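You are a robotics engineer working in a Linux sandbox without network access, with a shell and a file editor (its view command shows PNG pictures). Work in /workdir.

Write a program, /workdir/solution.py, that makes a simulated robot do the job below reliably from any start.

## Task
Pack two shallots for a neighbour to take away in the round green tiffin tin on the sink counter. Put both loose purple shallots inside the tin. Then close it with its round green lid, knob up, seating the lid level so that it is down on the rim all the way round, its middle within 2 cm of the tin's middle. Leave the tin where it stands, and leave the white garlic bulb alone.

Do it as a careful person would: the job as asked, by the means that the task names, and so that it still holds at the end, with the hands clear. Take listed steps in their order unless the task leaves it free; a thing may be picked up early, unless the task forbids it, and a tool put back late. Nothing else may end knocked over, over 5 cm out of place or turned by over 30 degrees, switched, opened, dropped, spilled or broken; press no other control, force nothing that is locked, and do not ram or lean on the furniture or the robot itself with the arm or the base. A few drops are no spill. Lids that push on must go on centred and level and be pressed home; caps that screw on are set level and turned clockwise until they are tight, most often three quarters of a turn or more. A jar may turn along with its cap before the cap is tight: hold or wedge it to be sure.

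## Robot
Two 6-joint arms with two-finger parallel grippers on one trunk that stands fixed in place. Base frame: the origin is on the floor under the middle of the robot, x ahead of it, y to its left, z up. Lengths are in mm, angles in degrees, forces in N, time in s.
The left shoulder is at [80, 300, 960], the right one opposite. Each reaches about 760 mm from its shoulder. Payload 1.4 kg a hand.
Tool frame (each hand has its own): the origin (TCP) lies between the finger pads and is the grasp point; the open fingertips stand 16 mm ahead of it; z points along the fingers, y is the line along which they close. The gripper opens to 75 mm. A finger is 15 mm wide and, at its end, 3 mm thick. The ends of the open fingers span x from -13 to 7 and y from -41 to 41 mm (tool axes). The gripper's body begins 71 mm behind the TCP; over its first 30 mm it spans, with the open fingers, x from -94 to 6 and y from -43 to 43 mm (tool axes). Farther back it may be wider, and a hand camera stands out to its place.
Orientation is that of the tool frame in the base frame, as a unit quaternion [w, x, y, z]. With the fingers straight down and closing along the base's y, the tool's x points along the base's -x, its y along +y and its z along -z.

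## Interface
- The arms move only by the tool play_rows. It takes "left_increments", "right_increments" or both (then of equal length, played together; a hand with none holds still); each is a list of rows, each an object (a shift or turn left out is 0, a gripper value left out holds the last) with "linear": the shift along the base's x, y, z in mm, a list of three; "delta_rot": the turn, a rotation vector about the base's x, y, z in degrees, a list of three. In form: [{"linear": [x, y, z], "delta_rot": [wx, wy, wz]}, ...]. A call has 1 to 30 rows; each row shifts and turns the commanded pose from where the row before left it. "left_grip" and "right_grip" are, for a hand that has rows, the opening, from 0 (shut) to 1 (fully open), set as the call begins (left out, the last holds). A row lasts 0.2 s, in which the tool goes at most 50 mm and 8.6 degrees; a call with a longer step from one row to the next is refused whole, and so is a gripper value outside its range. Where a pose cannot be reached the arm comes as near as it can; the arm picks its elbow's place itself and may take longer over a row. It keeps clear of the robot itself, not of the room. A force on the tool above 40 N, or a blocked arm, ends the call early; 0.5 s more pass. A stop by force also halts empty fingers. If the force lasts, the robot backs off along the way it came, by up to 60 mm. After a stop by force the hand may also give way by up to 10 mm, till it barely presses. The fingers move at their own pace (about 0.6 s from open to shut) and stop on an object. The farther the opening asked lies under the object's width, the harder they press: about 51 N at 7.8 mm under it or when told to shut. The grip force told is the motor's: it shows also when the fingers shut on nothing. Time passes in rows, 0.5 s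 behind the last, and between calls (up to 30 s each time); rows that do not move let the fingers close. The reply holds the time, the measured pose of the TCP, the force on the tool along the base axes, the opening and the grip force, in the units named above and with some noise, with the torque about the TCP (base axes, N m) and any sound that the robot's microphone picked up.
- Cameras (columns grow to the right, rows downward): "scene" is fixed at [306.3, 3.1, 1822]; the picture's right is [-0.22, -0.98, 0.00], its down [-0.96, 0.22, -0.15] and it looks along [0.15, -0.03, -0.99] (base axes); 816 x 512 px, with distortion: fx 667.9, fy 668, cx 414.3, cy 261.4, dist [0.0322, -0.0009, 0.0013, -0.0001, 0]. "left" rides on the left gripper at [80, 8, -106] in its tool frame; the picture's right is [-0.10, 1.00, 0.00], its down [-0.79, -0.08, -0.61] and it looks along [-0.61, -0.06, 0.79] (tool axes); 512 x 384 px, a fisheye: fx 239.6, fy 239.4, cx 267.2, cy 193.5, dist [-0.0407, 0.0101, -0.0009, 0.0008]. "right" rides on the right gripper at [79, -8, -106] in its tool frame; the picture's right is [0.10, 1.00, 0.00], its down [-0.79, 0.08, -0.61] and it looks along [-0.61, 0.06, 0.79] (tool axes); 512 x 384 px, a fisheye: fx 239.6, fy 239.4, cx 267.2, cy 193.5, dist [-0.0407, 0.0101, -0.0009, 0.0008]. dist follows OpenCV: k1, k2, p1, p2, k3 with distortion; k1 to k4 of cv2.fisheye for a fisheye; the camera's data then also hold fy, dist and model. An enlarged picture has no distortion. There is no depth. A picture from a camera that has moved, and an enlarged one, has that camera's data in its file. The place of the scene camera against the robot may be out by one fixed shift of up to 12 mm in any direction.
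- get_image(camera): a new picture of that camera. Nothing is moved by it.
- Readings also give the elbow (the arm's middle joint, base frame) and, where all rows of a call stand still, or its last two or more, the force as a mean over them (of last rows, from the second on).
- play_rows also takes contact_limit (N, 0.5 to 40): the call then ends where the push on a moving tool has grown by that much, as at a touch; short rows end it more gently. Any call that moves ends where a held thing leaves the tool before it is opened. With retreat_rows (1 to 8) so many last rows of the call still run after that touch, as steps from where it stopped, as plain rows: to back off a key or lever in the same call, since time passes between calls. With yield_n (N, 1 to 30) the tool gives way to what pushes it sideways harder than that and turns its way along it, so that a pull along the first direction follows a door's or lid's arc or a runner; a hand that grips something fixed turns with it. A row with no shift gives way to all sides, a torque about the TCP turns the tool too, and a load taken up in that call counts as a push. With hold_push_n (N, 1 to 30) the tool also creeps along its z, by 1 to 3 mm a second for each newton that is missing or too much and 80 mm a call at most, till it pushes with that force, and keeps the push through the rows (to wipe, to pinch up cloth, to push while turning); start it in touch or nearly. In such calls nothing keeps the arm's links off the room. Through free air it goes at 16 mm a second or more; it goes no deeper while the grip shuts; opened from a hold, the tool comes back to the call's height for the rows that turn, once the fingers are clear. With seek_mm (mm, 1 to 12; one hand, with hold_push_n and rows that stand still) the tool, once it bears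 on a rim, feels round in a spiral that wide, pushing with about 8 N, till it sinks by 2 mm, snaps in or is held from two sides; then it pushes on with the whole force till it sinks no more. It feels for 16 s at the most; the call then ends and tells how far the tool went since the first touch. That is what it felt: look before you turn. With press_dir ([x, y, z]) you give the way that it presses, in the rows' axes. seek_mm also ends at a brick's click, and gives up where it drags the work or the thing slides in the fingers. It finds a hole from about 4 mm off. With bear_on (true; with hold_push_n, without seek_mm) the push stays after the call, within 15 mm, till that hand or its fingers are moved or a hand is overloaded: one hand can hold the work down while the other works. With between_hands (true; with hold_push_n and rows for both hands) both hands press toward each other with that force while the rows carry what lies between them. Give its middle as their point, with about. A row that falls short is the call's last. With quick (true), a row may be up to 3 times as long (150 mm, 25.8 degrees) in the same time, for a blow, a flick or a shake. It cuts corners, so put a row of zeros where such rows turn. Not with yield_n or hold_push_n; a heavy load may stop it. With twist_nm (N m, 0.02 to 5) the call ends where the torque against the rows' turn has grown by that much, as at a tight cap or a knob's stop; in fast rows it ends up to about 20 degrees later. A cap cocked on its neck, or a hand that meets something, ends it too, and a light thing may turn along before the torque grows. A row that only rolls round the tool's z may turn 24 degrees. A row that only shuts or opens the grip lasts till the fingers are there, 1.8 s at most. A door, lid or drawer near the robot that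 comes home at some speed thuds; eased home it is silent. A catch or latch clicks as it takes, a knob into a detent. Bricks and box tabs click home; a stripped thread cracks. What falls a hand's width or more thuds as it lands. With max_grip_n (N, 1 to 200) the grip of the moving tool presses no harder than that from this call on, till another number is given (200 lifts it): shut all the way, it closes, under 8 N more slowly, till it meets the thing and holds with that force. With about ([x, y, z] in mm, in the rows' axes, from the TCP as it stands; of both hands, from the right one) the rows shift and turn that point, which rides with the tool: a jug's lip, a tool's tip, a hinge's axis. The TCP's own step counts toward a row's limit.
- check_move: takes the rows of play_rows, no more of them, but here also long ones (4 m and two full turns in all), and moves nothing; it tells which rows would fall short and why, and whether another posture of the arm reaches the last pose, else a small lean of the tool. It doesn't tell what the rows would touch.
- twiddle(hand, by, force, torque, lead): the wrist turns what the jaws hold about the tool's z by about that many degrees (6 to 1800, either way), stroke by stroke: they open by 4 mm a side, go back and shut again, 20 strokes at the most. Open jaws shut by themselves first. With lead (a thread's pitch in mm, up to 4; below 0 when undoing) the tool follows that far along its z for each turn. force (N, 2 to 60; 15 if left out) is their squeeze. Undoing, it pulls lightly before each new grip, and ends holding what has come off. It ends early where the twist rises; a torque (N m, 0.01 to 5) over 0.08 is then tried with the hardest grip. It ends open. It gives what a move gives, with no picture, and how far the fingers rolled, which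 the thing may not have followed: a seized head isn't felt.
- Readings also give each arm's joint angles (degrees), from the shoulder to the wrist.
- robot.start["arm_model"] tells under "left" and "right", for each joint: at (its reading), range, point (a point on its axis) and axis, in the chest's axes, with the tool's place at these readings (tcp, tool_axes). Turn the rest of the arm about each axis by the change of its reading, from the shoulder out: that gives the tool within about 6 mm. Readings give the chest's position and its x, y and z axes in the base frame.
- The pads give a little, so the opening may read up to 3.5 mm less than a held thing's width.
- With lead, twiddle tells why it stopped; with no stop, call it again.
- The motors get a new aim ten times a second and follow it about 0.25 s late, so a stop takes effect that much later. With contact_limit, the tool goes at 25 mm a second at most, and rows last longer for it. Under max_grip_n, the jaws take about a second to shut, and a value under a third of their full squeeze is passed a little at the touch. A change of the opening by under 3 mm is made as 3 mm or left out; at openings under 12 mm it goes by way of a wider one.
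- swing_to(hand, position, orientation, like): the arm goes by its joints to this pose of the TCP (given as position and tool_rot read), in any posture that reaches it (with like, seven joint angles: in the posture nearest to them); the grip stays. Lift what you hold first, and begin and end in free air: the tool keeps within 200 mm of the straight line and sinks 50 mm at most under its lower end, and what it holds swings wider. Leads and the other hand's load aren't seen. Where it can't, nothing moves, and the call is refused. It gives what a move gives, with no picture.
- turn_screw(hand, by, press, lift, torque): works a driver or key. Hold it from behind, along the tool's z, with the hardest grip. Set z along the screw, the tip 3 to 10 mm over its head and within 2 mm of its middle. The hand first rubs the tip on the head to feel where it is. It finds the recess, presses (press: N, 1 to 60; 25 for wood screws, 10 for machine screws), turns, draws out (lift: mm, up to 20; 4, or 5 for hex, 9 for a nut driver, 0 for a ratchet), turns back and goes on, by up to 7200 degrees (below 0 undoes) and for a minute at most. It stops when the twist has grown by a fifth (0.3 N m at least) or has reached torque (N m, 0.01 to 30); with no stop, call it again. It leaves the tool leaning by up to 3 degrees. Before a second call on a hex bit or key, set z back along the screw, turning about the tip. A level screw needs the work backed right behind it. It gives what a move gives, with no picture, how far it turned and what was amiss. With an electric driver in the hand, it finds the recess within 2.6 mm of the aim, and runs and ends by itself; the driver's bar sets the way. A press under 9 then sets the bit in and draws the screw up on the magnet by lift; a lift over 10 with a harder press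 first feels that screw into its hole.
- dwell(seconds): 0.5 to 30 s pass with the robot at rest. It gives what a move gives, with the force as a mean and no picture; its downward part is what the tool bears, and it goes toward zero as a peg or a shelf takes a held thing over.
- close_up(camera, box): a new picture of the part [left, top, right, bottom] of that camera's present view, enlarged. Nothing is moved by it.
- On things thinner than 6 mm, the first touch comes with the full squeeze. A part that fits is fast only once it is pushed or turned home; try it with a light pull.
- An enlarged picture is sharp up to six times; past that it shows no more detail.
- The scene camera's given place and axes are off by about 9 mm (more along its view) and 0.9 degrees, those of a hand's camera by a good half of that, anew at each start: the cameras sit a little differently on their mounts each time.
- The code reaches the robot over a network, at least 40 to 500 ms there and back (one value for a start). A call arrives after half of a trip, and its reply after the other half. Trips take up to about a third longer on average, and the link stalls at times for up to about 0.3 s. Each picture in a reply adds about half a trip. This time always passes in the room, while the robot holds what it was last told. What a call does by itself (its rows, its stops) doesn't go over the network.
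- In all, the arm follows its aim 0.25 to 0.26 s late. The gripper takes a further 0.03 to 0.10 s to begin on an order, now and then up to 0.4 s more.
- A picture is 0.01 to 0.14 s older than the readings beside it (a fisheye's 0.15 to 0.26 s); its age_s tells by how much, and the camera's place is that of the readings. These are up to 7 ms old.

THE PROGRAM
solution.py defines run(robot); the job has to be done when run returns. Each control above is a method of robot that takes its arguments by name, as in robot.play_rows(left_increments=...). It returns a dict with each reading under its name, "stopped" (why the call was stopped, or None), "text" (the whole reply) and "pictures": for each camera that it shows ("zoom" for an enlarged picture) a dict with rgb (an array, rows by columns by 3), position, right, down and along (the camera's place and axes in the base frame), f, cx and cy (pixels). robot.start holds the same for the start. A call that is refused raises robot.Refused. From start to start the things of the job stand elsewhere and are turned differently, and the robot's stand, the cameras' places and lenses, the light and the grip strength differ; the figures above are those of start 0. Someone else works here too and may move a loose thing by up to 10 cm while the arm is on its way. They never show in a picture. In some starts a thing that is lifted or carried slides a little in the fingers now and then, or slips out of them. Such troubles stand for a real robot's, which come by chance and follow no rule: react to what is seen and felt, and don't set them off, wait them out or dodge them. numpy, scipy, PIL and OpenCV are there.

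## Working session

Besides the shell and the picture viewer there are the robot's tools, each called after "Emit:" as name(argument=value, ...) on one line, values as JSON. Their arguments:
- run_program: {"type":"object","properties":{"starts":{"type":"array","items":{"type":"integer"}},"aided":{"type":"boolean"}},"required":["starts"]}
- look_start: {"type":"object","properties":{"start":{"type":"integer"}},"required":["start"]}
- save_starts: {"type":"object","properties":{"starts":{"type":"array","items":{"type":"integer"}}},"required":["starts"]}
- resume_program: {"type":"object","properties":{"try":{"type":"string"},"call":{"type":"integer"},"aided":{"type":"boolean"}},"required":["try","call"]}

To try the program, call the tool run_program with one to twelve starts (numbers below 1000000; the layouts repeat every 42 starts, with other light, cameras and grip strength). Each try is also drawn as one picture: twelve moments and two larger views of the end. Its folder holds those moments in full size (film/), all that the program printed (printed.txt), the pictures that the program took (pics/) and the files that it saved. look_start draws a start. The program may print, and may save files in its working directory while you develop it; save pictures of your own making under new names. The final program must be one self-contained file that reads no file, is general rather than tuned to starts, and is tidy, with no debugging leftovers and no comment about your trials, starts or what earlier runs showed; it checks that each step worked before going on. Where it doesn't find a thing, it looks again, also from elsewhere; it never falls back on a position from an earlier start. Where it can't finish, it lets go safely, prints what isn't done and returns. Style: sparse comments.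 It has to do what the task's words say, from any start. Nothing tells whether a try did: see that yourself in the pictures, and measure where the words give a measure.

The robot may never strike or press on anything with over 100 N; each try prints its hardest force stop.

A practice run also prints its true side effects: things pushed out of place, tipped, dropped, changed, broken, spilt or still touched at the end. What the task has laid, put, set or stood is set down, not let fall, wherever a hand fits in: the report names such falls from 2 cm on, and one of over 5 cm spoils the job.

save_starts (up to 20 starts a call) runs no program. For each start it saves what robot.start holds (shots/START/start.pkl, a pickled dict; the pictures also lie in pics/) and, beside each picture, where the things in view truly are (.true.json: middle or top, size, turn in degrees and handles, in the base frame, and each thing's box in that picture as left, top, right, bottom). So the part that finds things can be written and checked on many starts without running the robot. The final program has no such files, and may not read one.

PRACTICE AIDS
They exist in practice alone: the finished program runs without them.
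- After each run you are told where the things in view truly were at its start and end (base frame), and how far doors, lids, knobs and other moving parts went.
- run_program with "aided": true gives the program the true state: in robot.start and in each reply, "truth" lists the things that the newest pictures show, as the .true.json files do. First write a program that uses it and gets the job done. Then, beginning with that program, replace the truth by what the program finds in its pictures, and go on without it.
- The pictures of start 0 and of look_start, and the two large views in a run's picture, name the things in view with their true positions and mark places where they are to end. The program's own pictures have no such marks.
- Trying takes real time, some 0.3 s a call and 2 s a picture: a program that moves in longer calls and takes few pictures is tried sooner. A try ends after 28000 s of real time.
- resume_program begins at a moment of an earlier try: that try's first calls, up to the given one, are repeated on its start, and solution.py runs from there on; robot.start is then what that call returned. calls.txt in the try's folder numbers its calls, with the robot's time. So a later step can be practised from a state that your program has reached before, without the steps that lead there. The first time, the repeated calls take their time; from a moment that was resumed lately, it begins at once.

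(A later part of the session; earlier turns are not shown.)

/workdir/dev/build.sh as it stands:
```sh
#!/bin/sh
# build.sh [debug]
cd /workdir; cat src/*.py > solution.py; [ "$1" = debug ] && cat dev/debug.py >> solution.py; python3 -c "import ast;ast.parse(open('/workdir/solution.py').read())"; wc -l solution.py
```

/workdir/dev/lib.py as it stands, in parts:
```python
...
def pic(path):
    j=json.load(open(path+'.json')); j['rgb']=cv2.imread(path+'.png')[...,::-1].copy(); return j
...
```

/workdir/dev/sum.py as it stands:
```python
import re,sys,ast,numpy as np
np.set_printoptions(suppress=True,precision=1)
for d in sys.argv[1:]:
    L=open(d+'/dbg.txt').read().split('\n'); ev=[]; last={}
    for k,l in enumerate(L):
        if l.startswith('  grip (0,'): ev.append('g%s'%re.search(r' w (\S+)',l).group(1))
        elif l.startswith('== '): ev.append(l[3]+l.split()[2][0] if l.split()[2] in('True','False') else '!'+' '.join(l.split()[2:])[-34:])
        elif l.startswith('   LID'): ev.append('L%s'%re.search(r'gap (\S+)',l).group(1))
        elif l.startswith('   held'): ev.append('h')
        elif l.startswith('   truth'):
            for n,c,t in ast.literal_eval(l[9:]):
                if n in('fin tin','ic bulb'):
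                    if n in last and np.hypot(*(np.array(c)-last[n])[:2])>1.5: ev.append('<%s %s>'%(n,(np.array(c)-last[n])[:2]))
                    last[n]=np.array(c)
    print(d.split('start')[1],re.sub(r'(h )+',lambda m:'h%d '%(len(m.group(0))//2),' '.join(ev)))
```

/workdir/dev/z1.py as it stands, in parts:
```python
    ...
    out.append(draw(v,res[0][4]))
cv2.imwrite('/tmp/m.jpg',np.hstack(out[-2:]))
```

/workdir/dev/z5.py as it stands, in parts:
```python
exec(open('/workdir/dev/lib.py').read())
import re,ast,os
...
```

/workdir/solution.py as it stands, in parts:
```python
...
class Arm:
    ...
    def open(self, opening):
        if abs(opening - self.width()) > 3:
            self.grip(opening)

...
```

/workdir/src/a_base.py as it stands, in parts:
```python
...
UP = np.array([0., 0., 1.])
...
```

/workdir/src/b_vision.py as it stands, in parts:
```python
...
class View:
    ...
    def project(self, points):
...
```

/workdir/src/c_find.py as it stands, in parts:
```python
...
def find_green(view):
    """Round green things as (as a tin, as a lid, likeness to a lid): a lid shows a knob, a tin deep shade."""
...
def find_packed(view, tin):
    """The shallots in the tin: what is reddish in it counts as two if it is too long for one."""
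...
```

```bash
cd /workdir; python3 dev/sum.py runs/017_*; grep -v truth runs/017_start213/dbg.txt | grep -B14 -A3 -m1 '!! fill' | cut -c1-250;  grep truth runs/017_start213/dbg.txt | uniq | head -8 | cut -c1-120
```

```text
13 g29.9 fF g29.3 fF fT g38.9 h7 cF L1.7 L0.2 cT
147 g30.3 fF g28.1 fF fT g38.9 h9 cF L1.0 L1.1 cT
179 g28.1 fF g29.2 fF fT g38.9 h13 cF L0.6 L0.2 cT
203 g30.8 fF g25.9 <fin tin [-2. -1.]> fF fT g39.1 h6 cF L0.2 L0.1 cT
204 g29.0 fF g28.1 fF fT g38.9 h7 cF L-0.1 L-0.7 cT
206 g30.7 fF g29.6 fF fT g38.9 h5 cF L1.1 L2.1 cT
209 g28.3 fF g31.7 fF fT g38.9 h7 cF L0.3 L-0.1 cT
210 g29.1 !the lid is not where it was g29.9 fF g31.2 fF fT g39.0 h5 cF L-0.3 L0.6 cT
211 g29.5 fF g27.3 fF <fin tin [-2. -1.]> fT !the lid is not where it was g38.9 h5 cF L0.1 L0.9 cT
212 g28.5 fF g32.0 fF fT g39.0 h5 cF L0.8 L0.7 cT
213 g21.7 !missed the shallot g26.6 fF g31.5 fF fT g38.8 h6 cF L0.0 L-0.5 cT
31 g28.5 fF g28.2 fF fT g38.8 h5 cF L2.4 L1.8 cT
  plan left cost 7.7 gap 4.4 [-16.3  51.   21.3   0.7  60.8  25.  -19.3] end [692.5  58.1 883.9]
  plan right cost 77.7 gap -12.6 [ 19.6  58.2 -70.    0.9  46.   69.5 -17.5] end [690.2  49.1 882.6]
  travel right t 40.8 at [ 290.1 -469.8 1005.8] dq [ 0.2 -0.2  0.3  0.2  0.   0.4] w 74.9
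  travel left t 49.0 at [663.1  49.1 966.4] dq [ 0.1 -0.3  0.3 -0.5 -0.1 -0.1] w 74.9
look v4 left dx [ 1.2  0.2 -1.6] dr [ 1.  -0.1 -0.5] z 0.7 -> shift [ 3.2 -9.4 -3. ] twist [2.1 1.5 2.5] tin:0.90/0.69 lid:0.23/1.00 shallot:1.00/0.77 shallot:1.00/0.77 th [[-0.2, 0.2], [-0.4, -1.2], [0.5, 0.9], [-0.3, -0.0]]
  plan left cost 6.9 gap 4.5 [-15.9  50.3  20.9   0.7  60.6  25.6 -19.7] end [692.3  58.  883.9]
  grip (60.60592957161025,) w 61.2 0.1 at [664.3  48.1 965. ] F [0.7, -0.6, 1.8]
  glide t 56.3 to [681.5  62.1 919.9] err [-0.1 -1.2 -3.2] [ 0.2  0.2 -0.3] F [0.9, 0.1, 0.3] w 61.2 3 calls 3
look v5 left dx [-0.2 -1.3  0.3] dr [-0.   0.2  0.1] z 0.4 -> shift [  3.3 -11.2  -2.4] twist [2.2 1.6 2.6] tin:0.66/0.73 lid:0.32/0.97 shallot:0.82/0.75 shallot:1.00/0.72 th [[-0.0, 0.5], [-0.0, -0.3], [0.4, 1.1], [-0.0, 0.7]]
  plan left cost 6.8 gap 4.4 [-15.9  50.3  20.9   0.7  60.6  25.6 -19.7] end [692.2  58.6 883.7]
  glide t 59.8 to [684.7  61.5 908.9] err [-0.4  0.1 -3.1] [ 0.1  0.3 -0.1] F [6.8, -2.3, -0.3] w 61.2 3 calls 2
  glide t 64.5 to [692.2  58.6 883.7] err [0.8 0.1 2.2] [-0.2 -0.   0.1] F [7.3, -2.7, -0.5] w 61.2 2 calls 3
  grip (0, 18.0) w 21.7 15.0 at [697.3  58.2 898.8] F [-4.5, 1.0, -0.4]
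  grip (60.60592957161025,) w 60.4 0.1 at [693.   60.1 888.1] F [-4.1, 0.9, -2.0]
   !! fill missed the shallot
== fill missed the shallot
  glide t 73.0 to [681.4  62.8 919.7] err [-2.7  2.4 -8.5] [0.4 1.  0.4] F [2.1, -1.0, -2.2] w 60.4  calls 1
  glide t 75.2 to [661.2  49.4 963.7] err [1.1 1.8 3. ] [ 0.  -0.4  0.3] F [0.0, 0.4, -1.2] w 60.4  calls 1
   truth [('shallot', [700.0, 57.0, 880.0], 0), ('shallot', [528.0, -266.0, 881.0], 0), ('fin lid', [558.0, 109.0, 888.0
   truth [('shallot', [700.0, 57.0, 880.0], 0), ('shallot', [528.0, -266.0, 881.0], 0), ('fin lid', [558.0, 109.0, 888.0
   truth [('shallot', [711.0, 61.0, 880.0], 0), ('shallot', [528.0, -266.0, 881.0], 0), ('fin lid', [558.0, 109.0, 888.0
   truth [('shallot', [711.0, 61.0, 880.0], 0), ('shallot', [528.0, -266.0, 881.0], 0), ('fin lid', [558.0, 109.0, 888.0
   truth [('shallot', [645.0, -58.0, 977.0], 18), ('shallot', [528.0, -266.0, 881.0], 0), ('fin lid', [558.0, 109.0, 888
   truth [('shallot', [663.0, -91.0, 884.0], 0), ('shallot', [528.0, -266.0, 881.0], 0), ('fin lid', [558.0, 109.0, 888.
   truth [('shallot', [663.0, -91.0, 884.0], 0), ('shallot', [528.0, -266.0, 881.0], 0), ('fin lid', [558.0, 109.0, 888.
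   truth [('shallot', [663.0, -91.0, 884.0], 0), ('shallot', [590.0, -40.0, 977.0], 20), ('fin lid', [558.0, 109.0, 888.
```

```bash
cd /workdir; for s in 179 147; do grep -v '^  plan' runs/017_start$s/dbg.txt | awk '/grip \(0, 45/{c=1} c' | sed -e "s/.*truth.*'fin lid', \(.*\), ('fin tin', \([^)]*\)).*/      TRUE lid \1 tin \2/" | grep -v '^look' | cut -c1-150 | head -60; done
```

```text
  grip (0, 45.0) w 38.9 41.3 at [526.2 155.7 906.2] F [2.3, 1.8, 0.7]
  glide t 203.8 to [508.8 142.2 912.9] err [-0.1 -2.5 -3.9] [-0.4  0.5  0. ] F [5.3, 5.5, -0.2] w 38.9  calls 1
  glide t 206.0 to [504.4 137.9 934.4] err [ 0.6 -1.5 -3.4] [-0.3  0.3  0. ] F [0.4, 0.1, -3.1] w 38.9  calls 1
  glide t 208.2 to [500.2 131.4 972.9] err [ 0.5 -0.6 -1.4] [-0.1  0.2  0.1] F [1.2, 0.1, -3.1] w 38.9  calls 1
   held [33.5 -0.1 30.3] moved [-0.6  0.1 -0.9 -0.  -0.3  0. ] lid-tin [-84.3 186.6  65.9] tilt 0.8 gap 12.2
      TRUE lid [501.0, 146.0, 954.0], 1) tin [584.0, -40.0, 890.0], 0
  travel right t 214.7 at [ 582.6  -55.5 1007.9] dq [ 0.  -0.   0.2  0.3  0.1 -0.2] w 38.9
   held [33.7  0.2 29.9] moved [ 0.2  0.4 -0.5  0.4  0.2  0. ] lid-tin [ -2.3   2.1 105.7] tilt 0.9 gap 52.1
      TRUE lid [582.0, -37.0, 994.0], 1) tin [584.0, -40.0, 890.0], 0
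  glide t 219.8 to [584.7 -55.5 987.5] err [-1.3  0.5 -0.1] [-0.1  0.  -0.1] F [-4.1, -2.5, -0.6] w 38.9  calls 2
  glide t 221.8 to [584.7 -55.5 977.5] err [ 0.1 -0.9 -0.8] [-0.   0.2  0.2] F [-0.3, 0.0, -0.2] w 38.9  calls 1
   held [33.7  0.2 29.9] moved [ 0.   0.   0.  -0.   0.1 -0. ] lid-tin [ 1.2 -0.2 73. ] tilt 0.3 gap 18.8
      TRUE lid [585.0, -40.0, 962.0], 0) tin [584.0, -40.0, 890.0], 0
  glide t 227.7 to [583.8 -56.1 969.1] err [ 0.2 -0.5  1.1] [-0.  -0.1 -0.1] F [5.0, 1.9, -1.3] w 38.9  calls 3
   held [33.8  0.2 29.9] moved [ 0.  -0.1 -0.  -0.   0.   0. ] lid-tin [ 0.6 -0.5 63.9] tilt 0.2 gap 9.6
      TRUE lid [584.0, -41.0, 953.0], 0) tin [584.0, -40.0, 890.0], 0
  glide t 230.8 to [583.6 -56.  959.6] err [2.8 1.  3.2] [ 0.2 -0.8 -0. ] F [1.3, 0.8, 2.0] w 38.9  calls 1
  glide t 232.5 to [583.6 -56.  957.6] err [3.7 1.3 4.4] [ 0.4 -1.1  0. ] F [1.6, 1.1, 3.5] w 38.9  calls 1
   held [33.7  0.1 30. ] moved [-0.1 -0.   0.1  0.1 -0.2 -0. ] lid-tin [ 5.   1.9 58.3] tilt 1.4 gap 5.3
      TRUE lid [588.0, -39.0, 947.0], 1) tin [584.0, -40.0, 890.0], 0
  glide t 235.6 to [583.5 -56.2 977.6] err [ 1.3 -0.   1.8] [-0.1 -0.4  0. ] F [1.8, 1.1, -1.7] w 38.9  calls 1
   held [33.6  0.2 30.1] moved [-0.1  0.   0.1  0.1 -0.1 -0. ] lid-tin [ 0.5 -0.7 73.6] tilt 0.6 gap 19.7
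      TRUE lid [585.0, -41.0, 962.0], 0) tin [584.0, -40.0, 890.0], 0
  glide t 243.0 to [584.4 -55.8 969.1] err [-1.5 -0.7 -2.9] [-0.4  0.3  0. ] F [-4.0, -2.2, -2.3] w 38.9  calls 4
   held [34.3  0.7 29.8] moved [ 0.7  0.5 -0.3  1.2 -1.2  0. ] lid-tin [-1.8 -0.3 60.6] tilt 1.3 gap 7.5
      TRUE lid [583.0, -41.0, 950.0], 1) tin [584.0, -40.0, 890.0], 0
  glide t 247.5 to [585.7 -55.7 969.4] err [0.2 0.1 0.6] [-0.   0.1  0.1] F [-5.1, -2.9, -2.6] w 38.9  calls 2
   held [34.3  0.  29.2] moved [ 0.  -0.7 -0.5 -0.  -0.1  0. ] lid-tin [-0.3 -0.4 65.2] tilt 0.2 gap 10.9
      TRUE lid [586.0, -40.0, 954.0], 2) tin [584.0, -40.0, 890.0], 0
  glide t 250.5 to [586.1 -55.2 959.6] err [0.7 0.2 2.2] [-0.2  0.1  0.1] F [0.6, 0.1, 0.9] w 38.9  calls 1
  glide t 252.1 to [586.1 -55.2 957.6] err [1.2 0.4 4.6] [ 0.2 -0.2 -0. ] F [4.8, 2.7, 1.2] w 38.9  calls 1
   held [33.6  0.2 30.1] moved [-0.7  0.2  0.9 -1.2  1.3 -0. ] lid-tin [ 2.2  1.  56.4] tilt 1.4 gap 3.4
      TRUE lid [587.0, -39.0, 945.0], 2) tin [584.0, -40.0, 890.0], 0
  glide t 255.1 to [584.  -56.3 977.6] err [-0.1  0.4 -1. ] [-0.2  0.5  0.1] F [4.9, 3.1, -1.1] w 38.9  calls 1
   held [33.7  0.2 30.1] moved [ 0.  0.  0. -0.  0. -0.] lid-tin [-0.5 -0.4 70.9] tilt 0.5 gap 17.0
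      TRUE lid [584.0, -41.0, 960.0], 1) tin [584.0, -40.0, 890.0], 0
  glide t 262.9 to [584.  -55.7 969.2] err [1.6 0.6 0.6] [ 0.4 -0.2 -0. ] F [3.1, 0.7, -1.4] w 38.9  calls 4
   held [33.6  0.3 30.2] moved [-0.  0.  0. -0. -0. -0.] lid-tin [ 1.9  0.8 64.5] tilt 0.4 gap 10.5
      TRUE lid [586.0, -40.0, 953.0], 0) tin [584.0, -40.0, 890.0], 0
  glide t 268.5 to [583.9 -55.7 969.2] err [0.2 0.1 1.5] [ 0.2 -0.3  0. ] F [-4.7, -2.5, -1.7] w 38.9  calls 3
   held [33.5  0.2 30.2] moved [-0.1 -0.1 -0.   0.1 -0.1 -0. ] lid-tin [ 1.3 -0.1 66.6] tilt 0.4 gap 12.5
      TRUE lid [585.0, -41.0, 956.0], 0) tin [584.0, -40.0, 890.0], 0
  glide t 271.5 to [583.1 -55.4 959.6] err [ 0.1 -0.1 -0. ] [-0.1  0.1 -0.2] F [1.0, 0.1, 2.1] w 38.9  calls 1
  glide t 273.0 to [583.1 -55.4 957.6] err [1.9 0.5 1.2] [ 0.  -0.4 -0.2] F [1.8, 0.4, 2.9] w 38.9  calls 1
   held [33.8  0.2 29.9] moved [ 0.3 -0.  -0.2 -0.3  0.3  0. ] lid-tin [ 2.6 -0.4 54. ] tilt 0.1 gap -0.4
      TRUE lid [586.0, -41.0, 943.0], 0) tin [584.0, -40.0, 890.0], 0
  grip (75.0,) w 74.9 0.1 at [583.8 -55.7 957. ] F [-1.9, -0.3, 0.0]
  glide t 278.0 to [582.6 -54.7 982.1] err [2.9 0.3 7.6] [ 0.5 -0.8 -0.2] F [0.6, 0.1, -2.3] w 74.9  calls 1
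  glide t 279.8 to [ 582.5  -54.6 1009.6] err [3.2 0.7 6. ] [ 0.8 -1.4 -0.1] F [-3.3, -2.1, -0.9] w 74.9  calls 1
== close False
  travel right t 286.5 at [ 283.8 -460.3 1001. ] dq [ 0.2 -1.   0.4 -0.8 -0.1 -0.3] w 74.9
gather v28 corner [426.   53.5 860. ] ('tin', [583, -54, 860]) ('lid', [590, -50, 860]) ('garlic', [756, 16, 860]) packed []
      TRUE lid [586.0, -41.0, 943.0], 0) tin [584.0, -40.0, 890.0], 0
  travel right t 293.5 at [505.6 -90.1 999.8] dq [ 0.   0.3 -0.4  0.1 -0.4  0.5] w 74.9
   LID-tin [ 1.9 -1.  54.7] tilt 0.4 gap 0.6
      TRUE lid [586.0, -41.0, 943.0], 0) tin [584.0, -40.0, 890.0], 0
  travel right t 298.1 at [560.1 -66.5 987.1] dq [ 0.   0.1  0.1  0.5 -0.4  0.1] w 74.9
   LID-tin [ 2.5 -0.7 54.5] tilt 0.2 gap 0.2
      TRUE lid [586.0, -41.0, 943.0], 0) tin [584.0, -40.0, 890.0], 0
== close True
  grip (0, 45.0) w 38.9 43.2 at [471.9 131.3 903. ] F [-1.9, 1.1, 0.8]
  glide t 183.9 to [472.  131.9 934.9] err [ 1.8 -0.1  4.2] [-0.4 -0.6 -0. ] F [-1.7, -0.3, -3.2] w 38.9  calls 1
  glide t 185.8 to [472.  132.  973.4] err [ 0.4 -0.7  3.8] [-0.3 -0.4  0. ] F [-1.0, 0.2, -4.1] w 38.9  calls 1
   held [28.5 -0.1 36.6] moved [ 2.6 -0.6  1.9 -0.1 -0.2 -0. ] lid-tin [-54.  159.7  70.9] tilt 0.5 gap 16.9
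      TRUE lid [487.0, 139.0, 958.0], 1) tin [538.0, -19.0, 890.0], 0
  travel left t 191.3 at [ 525.4  -26.2 1016. ] dq [ 0.  -0.8  0.5 -0.1  0.2 -0.2] w 38.9
   held [27.9 -0.3 36.5] moved [-0.6 -0.2 -0.1 -0.6 -0.4 -0. ] lid-tin [  2.1  -0.9 108.6] tilt 1.2 gap 55.4
      TRUE lid [540.0, -19.0, 997.0], 1) tin [538.0, -19.0, 890.0], 0
  glide t 194.5 to [525.8 -27.4 988.3] err [-1.4  0.7 -2.3] [0.2 0.1 0. ] F [4.3, -3.0, 0.5] w 38.9  calls 1
  glide t 196.1 to [525.8 -27.4 978.3] err [1.1 1.6 1.1] [ 0.1 -0.3  0. ] F [6.9, -4.6, 2.1] w 38.9  calls 1
   held [28.6  0.  36.8] moved [0.7 0.4 0.3 0.8 0.5 0. ] lid-tin [-0.5  0.4 72.2] tilt 0.8 gap 18.6
      TRUE lid [538.0, -19.0, 961.0], 1) tin [538.0, -19.0, 890.0], 0
  glide t 198.3 to [526.8 -26.1 970.4] err [-0.1 -0.7 -0.2] [0.  0.3 0.1] F [9.2, -5.6, 1.6] w 38.9  calls 1
   held [27.9 -0.2 36.4] moved [-0.6 -0.3 -0.3 -0.5 -0.6  0. ] lid-tin [-0.2 -0.6 64.3] tilt 0.6 gap 10.5
      TRUE lid [538.0, -20.0, 952.0], 0) tin [538.0, -19.0, 890.0], 0
  glide t 200.8 to [527.  -26.5 960.3] err [ 1.4 -2.   4.4] [-0.5 -0.9 -0. ] F [-0.6, 0.6, 0.3] w 38.9  calls 1
  glide t 202.3 to [527.  -26.5 958.3] err [ 3.7 -0.5  5.8] [-0.7 -1.  -0.1] F [-2.3, -0.3, 1.1] w 38.9  calls 1
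   held [28.5 -0.1 36.8] moved [ 0.6  0.2  0.4  0.5  0.5 -0. ] lid-tin [ 4.9 -1.8 58.4] tilt 0.7 gap 4.6
      TRUE lid [542.0, -21.0, 948.0], 1) tin [538.0, -19.0, 890.0], 0
  glide t 204.9 to [526.4 -25.4 978.9] err [1.3 0.5 1.4] [-0.2 -0.5 -0.2] F [-3.4, 0.6, -5.7] w 38.9  calls 1
   held [28.5 -0.  36.9] moved [-0.   0.   0.1 -0.1  0.  -0. ] lid-tin [ 1.   0.7 73.3] tilt 0.6 gap 19.5
      TRUE lid [539.0, -18.0, 962.0], 1) tin [538.0, -19.0, 890.0], 0
  glide t 207.4 to [527.  -25.9 970.4] err [0.1 0.4 0.7] [-0.1 -0.4  0.1] F [2.5, -0.5, 0.9] w 38.9  calls 1
   held [28.4 -0.  36.8] moved [-0.1  0.  -0.   0.  -0.1 -0. ] lid-tin [ 2.3  2.4 65.3] tilt 0.5 gap 11.4
      TRUE lid [540.0, -17.0, 954.0], 0) tin [538.0, -19.0, 890.0], 0
  glide t 209.4 to [525.5 -27.6 970.4] err [0.8 0.8 0.2] [-0.  -0.   0.1] F [-5.2, 3.7, -3.1] w 38.9  calls 1
   held [28.5 -0.1 36.7] moved [ 0.1 -0.  -0.1 -0.   0.2  0. ] lid-tin [ 0.7  1.1 64.3] tilt 0.2 gap 10.0
      TRUE lid [539.0, -18.0, 953.0], 0) tin [538.0, -19.0, 890.0], 0
  glide t 212.0 to [525.4 -27.8 960.9] err [ 0.7 -0.1  4.1] [-0.2  0.2  0.1] F [4.5, -3.1, 1.3] w 38.9  calls 1
  glide t 213.5 to [525.4 -27.8 958.9] err [ 0.3 -0.9  2.9] [-0.  0. -0.] F [4.9, -3.0, 2.5] w 38.9  calls 1
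   held [28.4 -0.  36.7] moved [-0.1  0.  -0.1  0.  -0.2  0. ] lid-tin [-0.1 -1.1 55.3] tilt 0.2 gap 1.0
      TRUE lid [538.0, -20.0, 944.0], 0) tin [538.0, -19.0, 890.0], 0
  grip (75.0,) w 74.7 0.1 at [525.6 -28.7 961.5] F [4.4, -2.2, 1.5]
  glide t 217.7 to [525.9 -27.7 983.2] err [2.6 0.3 1.4] [ 0.  -0.3 -0. ] F [-3.9, 2.7, -1.7] w 74.7  calls 1
  glide t 219.4 to [ 526.   -27.6 1010.7] err [ 0.8 -1.5 -0.1] [-0.  -0.3 -0.2] F [-5.3, 4.4, -1.8] w 74.7  calls 1
== close False
  travel left t 227.2 at [ 273.3  449.7 1011.4] dq [ 0.  -0.3 -0.7  0.3  0.   0.4] w 74.7
gather v24 corner [415.  58. 860.] ('tin', [529, -30, 860]) ('lid', [528, -28, 860]) ('garlic', [740, 22, 860]) packed []
      TRUE lid [538.0, -20.0, 943.0], 0) tin [538.0, -19.0, 890.0], 0
  travel right t 233.5 at [445.2 -76.7 998.7] dq [-0.1 -0.1  0.3 -0.   0.1  0.5] w 75.1
   LID-tin [-0.7 -2.1 55.4] tilt 0.1 gap 1.0
      TRUE lid [538.0, -20.0, 943.0], 0) tin [538.0, -19.0, 890.0], 0
  travel right t 237.3 at [506.5 -43.3 987.7] dq [ 0.  -0.   0.3  0.2 -0.3 -0. ] w 75.1
   LID-tin [ 0.8 -1.1 54.9] tilt 0.6 gap 1.1
      TRUE lid [538.0, -20.0, 943.0], 0) tin [538.0, -19.0, 890.0], 0
== close True
  travel right t 244.3 at [ 275.9 -474.  1008.5] dq [ 0.2 -0.2  0.   0.3  0.1 -0.3] w 75.1
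real 608.2 in calls 576.9 cpu 29.4
```

```bash
cd /workdir; sh dev/build.sh; cp src/*.py bak/c6/; python3 -m pyflakes solution.py 2>&1 | head; python3 - <<'E'
import ast,re,collections
s=open('/workdir/solution.py').read(); t=ast.parse(s)
words=collections.Counter(re.findall(r'\w+',s))
for n in ast.walk(t):
    if isinstance(n,(ast.FunctionDef,ast.ClassDef)) and words[n.name]<2: print('unused def',n.name)
    if isinstance(n,ast.Attribute) and isinstance(n.ctx,ast.Store) and words[n.attr]<2: print('unused attr',n.attr)
    if isinstance(n,ast.Name) and isinstance(n.ctx,ast.Store) and words[n.id]<2: print('unused name',n.id)
for f in ast.walk(t):
    if isinstance(f,ast.FunctionDef):
        st={n.id for n in ast.walk(f) if isinstance(n,ast.Name) and isinstance(n.ctx,ast.Store)}|{a.arg for a in f.args.args}
        ld={n.id for n in ast.walk(f) if isinstance(n,ast.Name) and isinstance(n.ctx,ast.Load)}
        if st-ld-{'_','self'}: print(f.name,st-ld-{'_','self'})
E
grep -n 'open(\|truth\|pickle\|import' solution.py | grep -v 'arm.open\|def open'; grep -n '#' solution.py
```

```text
1338 solution.py
python3.13: No module named pyflakes
2:from collections import namedtuple
3:from contextlib import suppress
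5:import cv2
6:import numpy as np
7:from scipy.spatial.transform import Rotation
18:# Each thing as convex turned parts, given by (radius, height) profiles.
25:# Level circles (radius, height) where the paint turns brighter above (1) or below (-1).
96:# ---------------------------------------------------------------- pictures
320:# Edges of one fully open finger, in the tool frame.
373:# ---------------------------------------------------------------- the counter and what stands on it
378:# The fittings (near x, near y, height), from the front end of the seam between stone and wood.
514:    # Upright cylinders (radius, height, rounding of the top edge) that the hands keep away from.
563:# ---------------------------------------------------------------- arms
567:# Joints: heading, shoulder, elbow, wrist pitch, wrist yaw, roll.
593:# The rest of the left hand and its camera, as spheres: x, y, z, radius.
835:# ---------------------------------------------------------------- choosing how to hold the hand
953:# ---------------------------------------------------------------- the job
959:# What a hand holds, and what it takes to set it back.
975:    # -- looking
1129:    # -- handling
1294:    # -- the steps
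```

Emit:
run_program(starts=[1000,1001,1002,1003,1004,1005,1006,1007,1008,1009,1010,1011])

```text
start 1000: the program ran to its end; ended at 212 s after 96 calls; force stops 0; side effects: none; picture: runs/018_start1000/film.png
truly, at the start (base frame, mm): shallot middle [548.0, 169.0, 880.0], turned -157.0 degrees; tiffin top [446.0, 32.0, 864.0], turned 79.0 degrees; shallot middle [420.0, -178.0, 881.0], turned -14.0 degrees; tiffin lid middle [437.0, 190.0, 888.0], turned -90.0 degrees; tiffin tin middle [446.0, 32.0, 890.0], turned 79.0 degrees; right stove knob middle [514.0, 403.0, 932.0], turned to -0.0 degrees (shut 0.0, open 160.0); garlic bulb middle [700.0, 80.0, 884.0], turned -90.0 degrees
truly, at the end (base frame, mm): tiffin lid middle [447.0, 33.0, 943.0], turned -109.0 degrees; tiffin tin middle [446.0, 32.0, 890.0], turned 79.0 degrees; right stove knob middle [514.0, 403.0, 932.0], turned to -0.0 degrees (shut 0.0, open 160.0)
truly, parts that move: right stove knob turns from 0 (shut) to 160 (open) degrees: -0 at the start, -0 to -0 on the way, -0 at the end; right counter curtain fold slides from 0 (shut) to 410 (open) mm: 0 at the start, 0 to 0 on the way, 0 at the end
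Done: both shallots are in the tin and the lid is seated.

start 1001: the program ran to its end; ended at 210 s after 94 calls; force stops 0; side effects: none; picture: runs/018_start1001/film.png
truly, at the start (base frame, mm): shallot middle [665.0, -35.0, 880.0], turned -126.0 degrees; tiffin top [542.0, -71.0, 864.0], turned 88.0 degrees; shallot middle [442.0, -220.0, 881.0], turned 77.0 degrees; tiffin lid middle [485.0, 93.0, 888.0], turned 90.0 degrees; tiffin tin middle [542.0, -71.0, 890.0], turned 88.0 degrees; right stove knob middle [564.0, 303.0, 932.0], turned to -0.0 degrees (shut 0.0, open 160.0); left stove knob middle [550.0, 703.0, 932.0], turned to -0.0 degrees (shut 0.0, open 160.0); garlic bulb middle [750.0, -20.0, 884.0], turned -90.0 degrees
truly, at the end (base frame, mm): shallot middle [558.0, -64.0, 884.0], turned -140.0 degrees; tiffin top [541.0, -71.0, 864.0], turned 88.0 degrees; shallot middle [525.0, -65.0, 885.0], turned 66.0 degrees; tiffin lid middle [543.0, -72.0, 943.0], turned 73.0 degrees; tiffin tin middle [541.0, -71.0, 890.0], turned 88.0 degrees; right stove knob middle [564.0, 303.0, 932.0], turned to -0.0 degrees (shut 0.0, open 160.0); left stove knob middle [550.0, 703.0, 932.0], turned to -0.0 degrees (shut 0.0, open 160.0)
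truly, parts that move: right stove knob turns from 0 (shut) to 160 (open) degrees: -0 at the start, -0 to -0 on the way, -0 at the end; left stove knob turns from 0 (shut) to 160 (open) degrees: -0 at the start, -0 to -0 on the way, -0 at the end
Done: both shallots are in the tin and the lid is seated.

start 1002: the program ran to its end; ended at 227 s after 99 calls; force stops 0; side effects: none; picture: runs/018_start1002/film.png
truly, at the start (base frame, mm): shallot middle [713.0, 80.0, 880.0], turned -131.0 degrees; tiffin top [626.0, -59.0, 864.0], turned 79.0 degrees; shallot middle [541.0, -185.0, 881.0], turned -11.0 degrees; tiffin lid middle [584.0, 163.0, 888.0], turned -164.0 degrees; tiffin tin middle [626.0, -59.0, 890.0], turned 79.0 degrees; right stove knob middle [614.0, 353.0, 932.0], turned to -0.0 degrees (shut 0.0, open 160.0)
truly, at the end (base frame, mm): shallot middle [651.0, -72.0, 884.0], turned -173.0 degrees; tiffin top [626.0, -59.0, 864.0], turned 79.0 degrees; shallot middle [628.0, -31.0, 885.0], turned 8.0 degrees; tiffin lid middle [628.0, -59.0, 943.0], turned 177.0 degrees; tiffin tin middle [626.0, -59.0, 890.0], turned 79.0 degrees; right stove knob middle [614.0, 353.0, 932.0], turned to -0.0 degrees (shut 0.0, open 160.0)
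truly, parts that move: right stove knob turns from 0 (shut) to 160 (open) degrees: -0 at the start, -0 to -0 on the way, -0 at the end; left stove knob turns from 0 (shut) to 160 (open) degrees: -0 at the start, -0 to -0 on the way, -0 at the end
Done: both shallots are in the tin and the lid is seated.

start 1003: the program ran to its end; ended at 230 s after 102 calls; force stops 0; side effects: none; picture: runs/018_start1003/film.png
truly, at the start (base frame, mm): shallot middle [668.0, 150.0, 880.0], turned 45.0 degrees; tiffin top [554.0, -26.0, 864.0], turned 70.0 degrees; shallot middle [503.0, -231.0, 881.0], turned 81.0 degrees; tiffin lid middle [509.0, 155.0, 888.0], turned -169.0 degrees; tiffin tin middle [554.0, -26.0, 890.0], turned 70.0 degrees; right stove knob middle [564.0, 353.0, 932.0], turned to -0.0 degrees (shut 0.0, open 160.0); garlic bulb middle [750.0, 30.0, 884.0], turned -90.0 degrees
truly, at the end (base frame, mm): shallot middle [581.0, -44.0, 884.0], turned 47.0 degrees; tiffin top [554.0, -26.0, 864.0], turned 70.0 degrees; shallot middle [558.0, -2.0, 885.0], turned 166.0 degrees; tiffin lid middle [556.0, -28.0, 943.0], turned 176.0 degrees; tiffin tin middle [554.0, -26.0, 890.0], turned 70.0 degrees; right stove knob middle [564.0, 353.0, 932.0], turned to -0.0 degrees (shut 0.0, open 160.0)
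truly, parts that move: right stove knob turns from 0 (shut) to 160 (open) degrees: -0 at the start, -0 to -0 on the way, -0 at the end; left stove knob turns from 0 (shut) to 160 (open) degrees: -0 at the start, -0 to -0 on the way, -0 at the end
Done: both shallots are in the tin and the lid is seated.

start 1004: the program ran to its end; ended at 216 s after 92 calls; force stops 0; side effects: none; picture: runs/018_start1004/film.png
truly, at the start (base frame, mm): shallot middle [603.0, 128.0, 880.0], turned 66.0 degrees; tiffin top [490.0, 50.0, 864.0], turned -90.0 degrees; shallot middle [507.0, -72.0, 881.0], turned 78.0 degrees; tiffin lid middle [487.0, 190.0, 888.0], turned -90.0 degrees; tiffin tin middle [490.0, 50.0, 890.0], turned -90.0 degrees; right stove knob middle [564.0, 403.0, 932.0], turned to -0.0 degrees (shut 0.0, open 160.0); garlic bulb middle [750.0, 80.0, 884.0], turned -90.0 degrees
truly, at the end (base frame, mm): tiffin lid middle [489.0, 51.0, 943.0], turned -106.0 degrees; tiffin tin middle [490.0, 50.0, 890.0], turned -90.0 degrees; right stove knob middle [564.0, 403.0, 932.0], turned to -0.0 degrees (shut 0.0, open 160.0)
truly, parts that move: right stove knob turns from 0 (shut) to 160 (open) degrees: -0 at the start, -0 to -0 on the way, -0 at the end
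Done: both shallots are in the tin and the lid is seated.

start 1005: the program ran to its end; ended at 233 s after 103 calls; force stops 0; side effects: none; picture: runs/018_start1005/film.png
truly, at the start (base frame, mm): shallot middle [657.0, 60.0, 880.0], turned 88.0 degrees; tiffin top [539.0, -3.0, 864.0], turned -95.0 degrees; shallot middle [493.0, -192.0, 881.0], turned -3.0 degrees; tiffin lid middle [537.0, 190.0, 888.0], turned -90.0 degrees; tiffin tin middle [539.0, -3.0, 890.0], turned -95.0 degrees; right stove knob middle [614.0, 403.0, 932.0], turned to -0.0 degrees (shut 0.0, open 160.0)
truly, at the end (base frame, mm): tiffin lid middle [538.0, -3.0, 943.0], turned -109.0 degrees; tiffin tin middle [539.0, -3.0, 890.0], turned -96.0 degrees; right stove knob middle [614.0, 403.0, 932.0], turned to -0.0 degrees (shut 0.0, open 160.0)
truly, parts that move: right stove knob turns from 0 (shut) to 160 (open) degrees: -0 at the start, -0 to -0 on the way, -0 at the end; right counter curtain fold slides from 0 (shut) to 410 (open) mm: 0 at the start, 0 to 0 on the way, 0 at the end
Done: both shallots are in the tin and the lid is seated.

start 1006: the program ran to its end; ended at 245 s after 111 calls; force stops 0; side effects: none; picture: runs/018_start1006/film.png
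truly, at the start (base frame, mm): shallot middle [695.0, 120.0, 880.0], turned 120.0 degrees; tiffin top [553.0, -50.0, 864.0], turned 176.0 degrees; shallot middle [444.0, -145.0, 881.0], turned 147.0 degrees; tiffin lid middle [578.0, 120.0, 888.0], turned 7.0 degrees; tiffin tin middle [553.0, -50.0, 890.0], turned 176.0 degrees; right stove knob middle [564.0, 353.0, 932.0], turned to -0.0 degrees (shut 0.0, open 160.0); garlic bulb middle [750.0, 30.0, 884.0], turned -90.0 degrees
truly, at the end (base frame, mm): tiffin lid middle [552.0, -50.0, 943.0], turned -24.0 degrees; tiffin tin middle [553.0, -50.0, 890.0], turned 176.0 degrees; right stove knob middle [564.0, 353.0, 932.0], turned to -0.0 degrees (shut 0.0, open 160.0)
truly, parts that move: right stove knob turns from 0 (shut) to 160 (open) degrees: -0 at the start, -0 to -0 on the way, -0 at the end; left stove knob turns from 0 (shut) to 160 (open) degrees: -0 at the start, -0 to -0 on the way, -0 at the end
Done: both shallots are in the tin and the lid is seated.

start 1007: the program ran to its end; ended at 226 s after 105 calls; force stops 0; side effects: none; picture: runs/018_start1007/film.png
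truly, at the start (base frame, mm): shallot middle [609.0, 89.0, 880.0], turned -44.0 degrees; tiffin top [581.0, -44.0, 864.0], turned -2.0 degrees; shallot middle [459.0, -89.0, 881.0], turned 77.0 degrees; tiffin lid middle [485.0, 146.0, 888.0], turned -175.0 degrees; tiffin tin middle [581.0, -44.0, 890.0], turned -2.0 degrees; garlic bulb middle [750.0, 30.0, 884.0], turned -90.0 degrees
truly, at the end (base frame, mm): shallot middle [600.0, -61.0, 884.0], turned -33.0 degrees; tiffin top [581.0, -44.0, 864.0], turned -2.0 degrees; shallot middle [599.0, -28.0, 885.0], turned 121.0 degrees; tiffin lid middle [580.0, -44.0, 943.0], turned 166.0 degrees; tiffin tin middle [581.0, -44.0, 890.0], turned -2.0 degrees; right stove knob middle [564.0, 353.0, 932.0], turned to -0.0 degrees (shut 0.0, open 160.0)
truly, parts that move: right stove knob turns from 0 (shut) to 160 (open) degrees: -0 at the start, -0 to -0 on the way, -0 at the end; left stove knob turns from 0 (shut) to 160 (open) degrees: -0 at the start, -0 to -0 on the way, -0 at the end
Done: both shallots are in the tin and the lid is seated.

start 1008: the program ran to its end; ended at 212 s after 95 calls; force stops 0; side effects: none; picture: runs/018_start1008/film.png
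truly, at the start (base frame, mm): shallot middle [634.0, 95.0, 880.0], turned 75.0 degrees; tiffin top [561.0, -110.0, 864.0], turned 62.0 degrees; shallot middle [508.0, -247.0, 881.0], turned 38.0 degrees; tiffin lid middle [482.0, 104.0, 888.0], turned -179.0 degrees; tiffin tin middle [561.0, -110.0, 890.0], turned 62.0 degrees; right stove knob middle [564.0, 303.0, 932.0], turned to -0.0 degrees (shut 0.0, open 160.0)
truly, at the end (base frame, mm): shallot middle [568.0, -107.0, 885.0], turned 69.0 degrees; tiffin top [561.0, -110.0, 864.0], turned 62.0 degrees; shallot middle [591.0, -93.0, 885.0], turned 64.0 degrees; tiffin lid middle [561.0, -111.0, 943.0], turned 158.0 degrees; tiffin tin middle [561.0, -110.0, 890.0], turned 62.0 degrees; right stove knob middle [564.0, 303.0, 932.0], turned to -0.0 degrees (shut 0.0, open 160.0)
truly, parts that move: right stove knob turns from 0 (shut) to 160 (open) degrees: -0 at the start, -0 to -0 on the way, -0 at the end; left stove knob turns from 0 (shut) to 160 (open) degrees: -0 at the start, -0 to -0 on the way, -0 at the end
Done: both shallots are in the tin and the lid is seated.

start 1009: the program ran to its end; ended at 222 s after 105 calls; force stops 0; side effects: none; picture: runs/018_start1009/film.png
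truly, at the start (base frame, mm): shallot middle [669.0, 88.0, 880.0], turned -63.0 degrees; tiffin top [483.0, -41.0, 864.0], turned 77.0 degrees; shallot middle [512.0, -161.0, 881.0], turned 164.0 degrees; tiffin lid middle [496.0, 169.0, 888.0], turned 21.0 degrees; tiffin tin middle [483.0, -41.0, 890.0], turned 77.0 degrees; right stove knob middle [564.0, 353.0, 932.0], turned to -0.0 degrees (shut 0.0, open 160.0); garlic bulb middle [750.0, 30.0, 884.0], turned -90.0 degrees
truly, at the end (base frame, mm): tiffin lid middle [485.0, -42.0, 943.0], turned -1.0 degrees; tiffin tin middle [483.0, -41.0, 890.0], turned 77.0 degrees; right stove knob middle [564.0, 353.0, 932.0], turned to -0.0 degrees (shut 0.0, open 160.0)
truly, parts that move: right stove knob turns from 0 (shut) to 160 (open) degrees: -0 at the start, -0 to -0 on the way, -0 at the end; left stove knob turns from 0 (shut) to 160 (open) degrees: -0 at the start, -0 to -0 on the way, -0 at the end
Done: both shallots are in the tin and the lid is seated.

start 1010: the program ran to its end; ended at 203 s after 97 calls; force stops 0; side effects: none; picture: runs/018_start1010/film.png
truly, at the start (base frame, mm): shallot middle [543.0, -34.0, 880.0], turned -99.0 degrees; tiffin top [440.0, 0.0, 864.0], turned -90.0 degrees; shallot middle [454.0, -183.0, 881.0], turned 146.0 degrees; tiffin lid middle [448.0, 149.0, 888.0], turned 103.0 degrees; tiffin tin middle [440.0, 0.0, 890.0], turned -90.0 degrees; garlic bulb middle [700.0, 30.0, 884.0], turned -90.0 degrees
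truly, at the end (base frame, mm): tiffin lid middle [442.0, -1.0, 943.0], turned 85.0 degrees; tiffin tin middle [440.0, 0.0, 890.0], turned -90.0 degrees
truly, parts that move: right stove knob turns from 0 (shut) to 160 (open) degrees: -0 at the start, -0 to -0 on the way, -0 at the end; left stove knob turns from 0 (shut) to 160 (open) degrees: -0 at the start, -0 to -0 on the way, -0 at the end
Done: both shallots are in the tin and the lid is seated.

start 1011: the program ran to its end; ended at 221 s after 104 calls; force stops 0; side effects: none; picture: runs/018_start1011/film.png
truly, at the start (base frame, mm): shallot middle [700.0, 57.0, 880.0], turned 144.0 degrees; tiffin top [637.0, -69.0, 864.0], turned 17.0 degrees; shallot middle [528.0, -266.0, 881.0], turned 127.0 degrees; tiffin lid middle [558.0, 109.0, 888.0], turned 166.0 degrees; tiffin tin middle [637.0, -69.0, 890.0], turned 17.0 degrees; right stove knob middle [614.0, 353.0, 932.0], turned to -0.0 degrees (shut 0.0, open 160.0)
truly, at the end (base frame, mm): shallot middle [659.0, -87.0, 884.0], turned 171.0 degrees; tiffin top [637.0, -69.0, 864.0], turned 17.0 degrees; shallot middle [645.0, -39.0, 885.0], turned 142.0 degrees; tiffin lid middle [639.0, -68.0, 943.0], turned 147.0 degrees; tiffin tin middle [637.0, -69.0, 890.0], turned 17.0 degrees; right stove knob middle [614.0, 353.0, 932.0], turned to -0.0 degrees (shut 0.0, open 160.0)
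truly, parts that move: right stove knob turns from 0 (shut) to 160 (open) degrees: -0 at the start, -0 to -0 on the way, -0 at the end; left stove knob turns from 0 (shut) to 160 (open) degrees: -0 at the start, -0 to -0 on the way, -0 at the end; right counter curtain fold slides from 0 (shut) to 410 (open) mm: 0 at the start, 0 to 0 on the way, 0 at the end
Done: both shallots are in the tin and the lid is seated.
```

```bash
cd /workdir; cat > dev/check.py <<'E'
exec(open('/workdir/dev/lib.py').read())
tiles=[]
for d in sys.argv[1:]:
    fs=sorted(glob.glob(d+'/pics/*_scene.json'),key=lambda f:int(f.split('/')[-1].split('_')[0]))
    v=View(pic(fs[0][:-5])); tin=find_green(v)[0][0]; c=v.project(tin.p+30*UP).astype(int)
    opened=[f for f in fs if len(find_packed(View(pic(f[:-5])),tin))>0]
    row=[]
    for f in (opened[-1],fs[-1]):
        im=cv2.copyMakeBorder(cv2.imread(f[:-5]+'.png'),100,100,100,100,0)[c[1]+10:c[1]+190,c[0]+10:c[0]+190]
        row.append(cv2.resize((255*(im/255.)**.75).astype(np.uint8),(260,260),interpolation=cv2.INTER_CUBIC))
    t=np.hstack(row); cv2.putText(t,d.split('start')[1],(4,16),0,.55,(0,255,255),2); tiles.append(t)
while len(tiles)%3: tiles.append(0*tiles[0])
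cv2.imwrite('/tmp/m.jpg',np.vstack([np.hstack(tiles[k:k+3]) for k in range(0,len(tiles),3)]))
E
python3 dev/check.py runs/018_*
```

```text
(no output)
```

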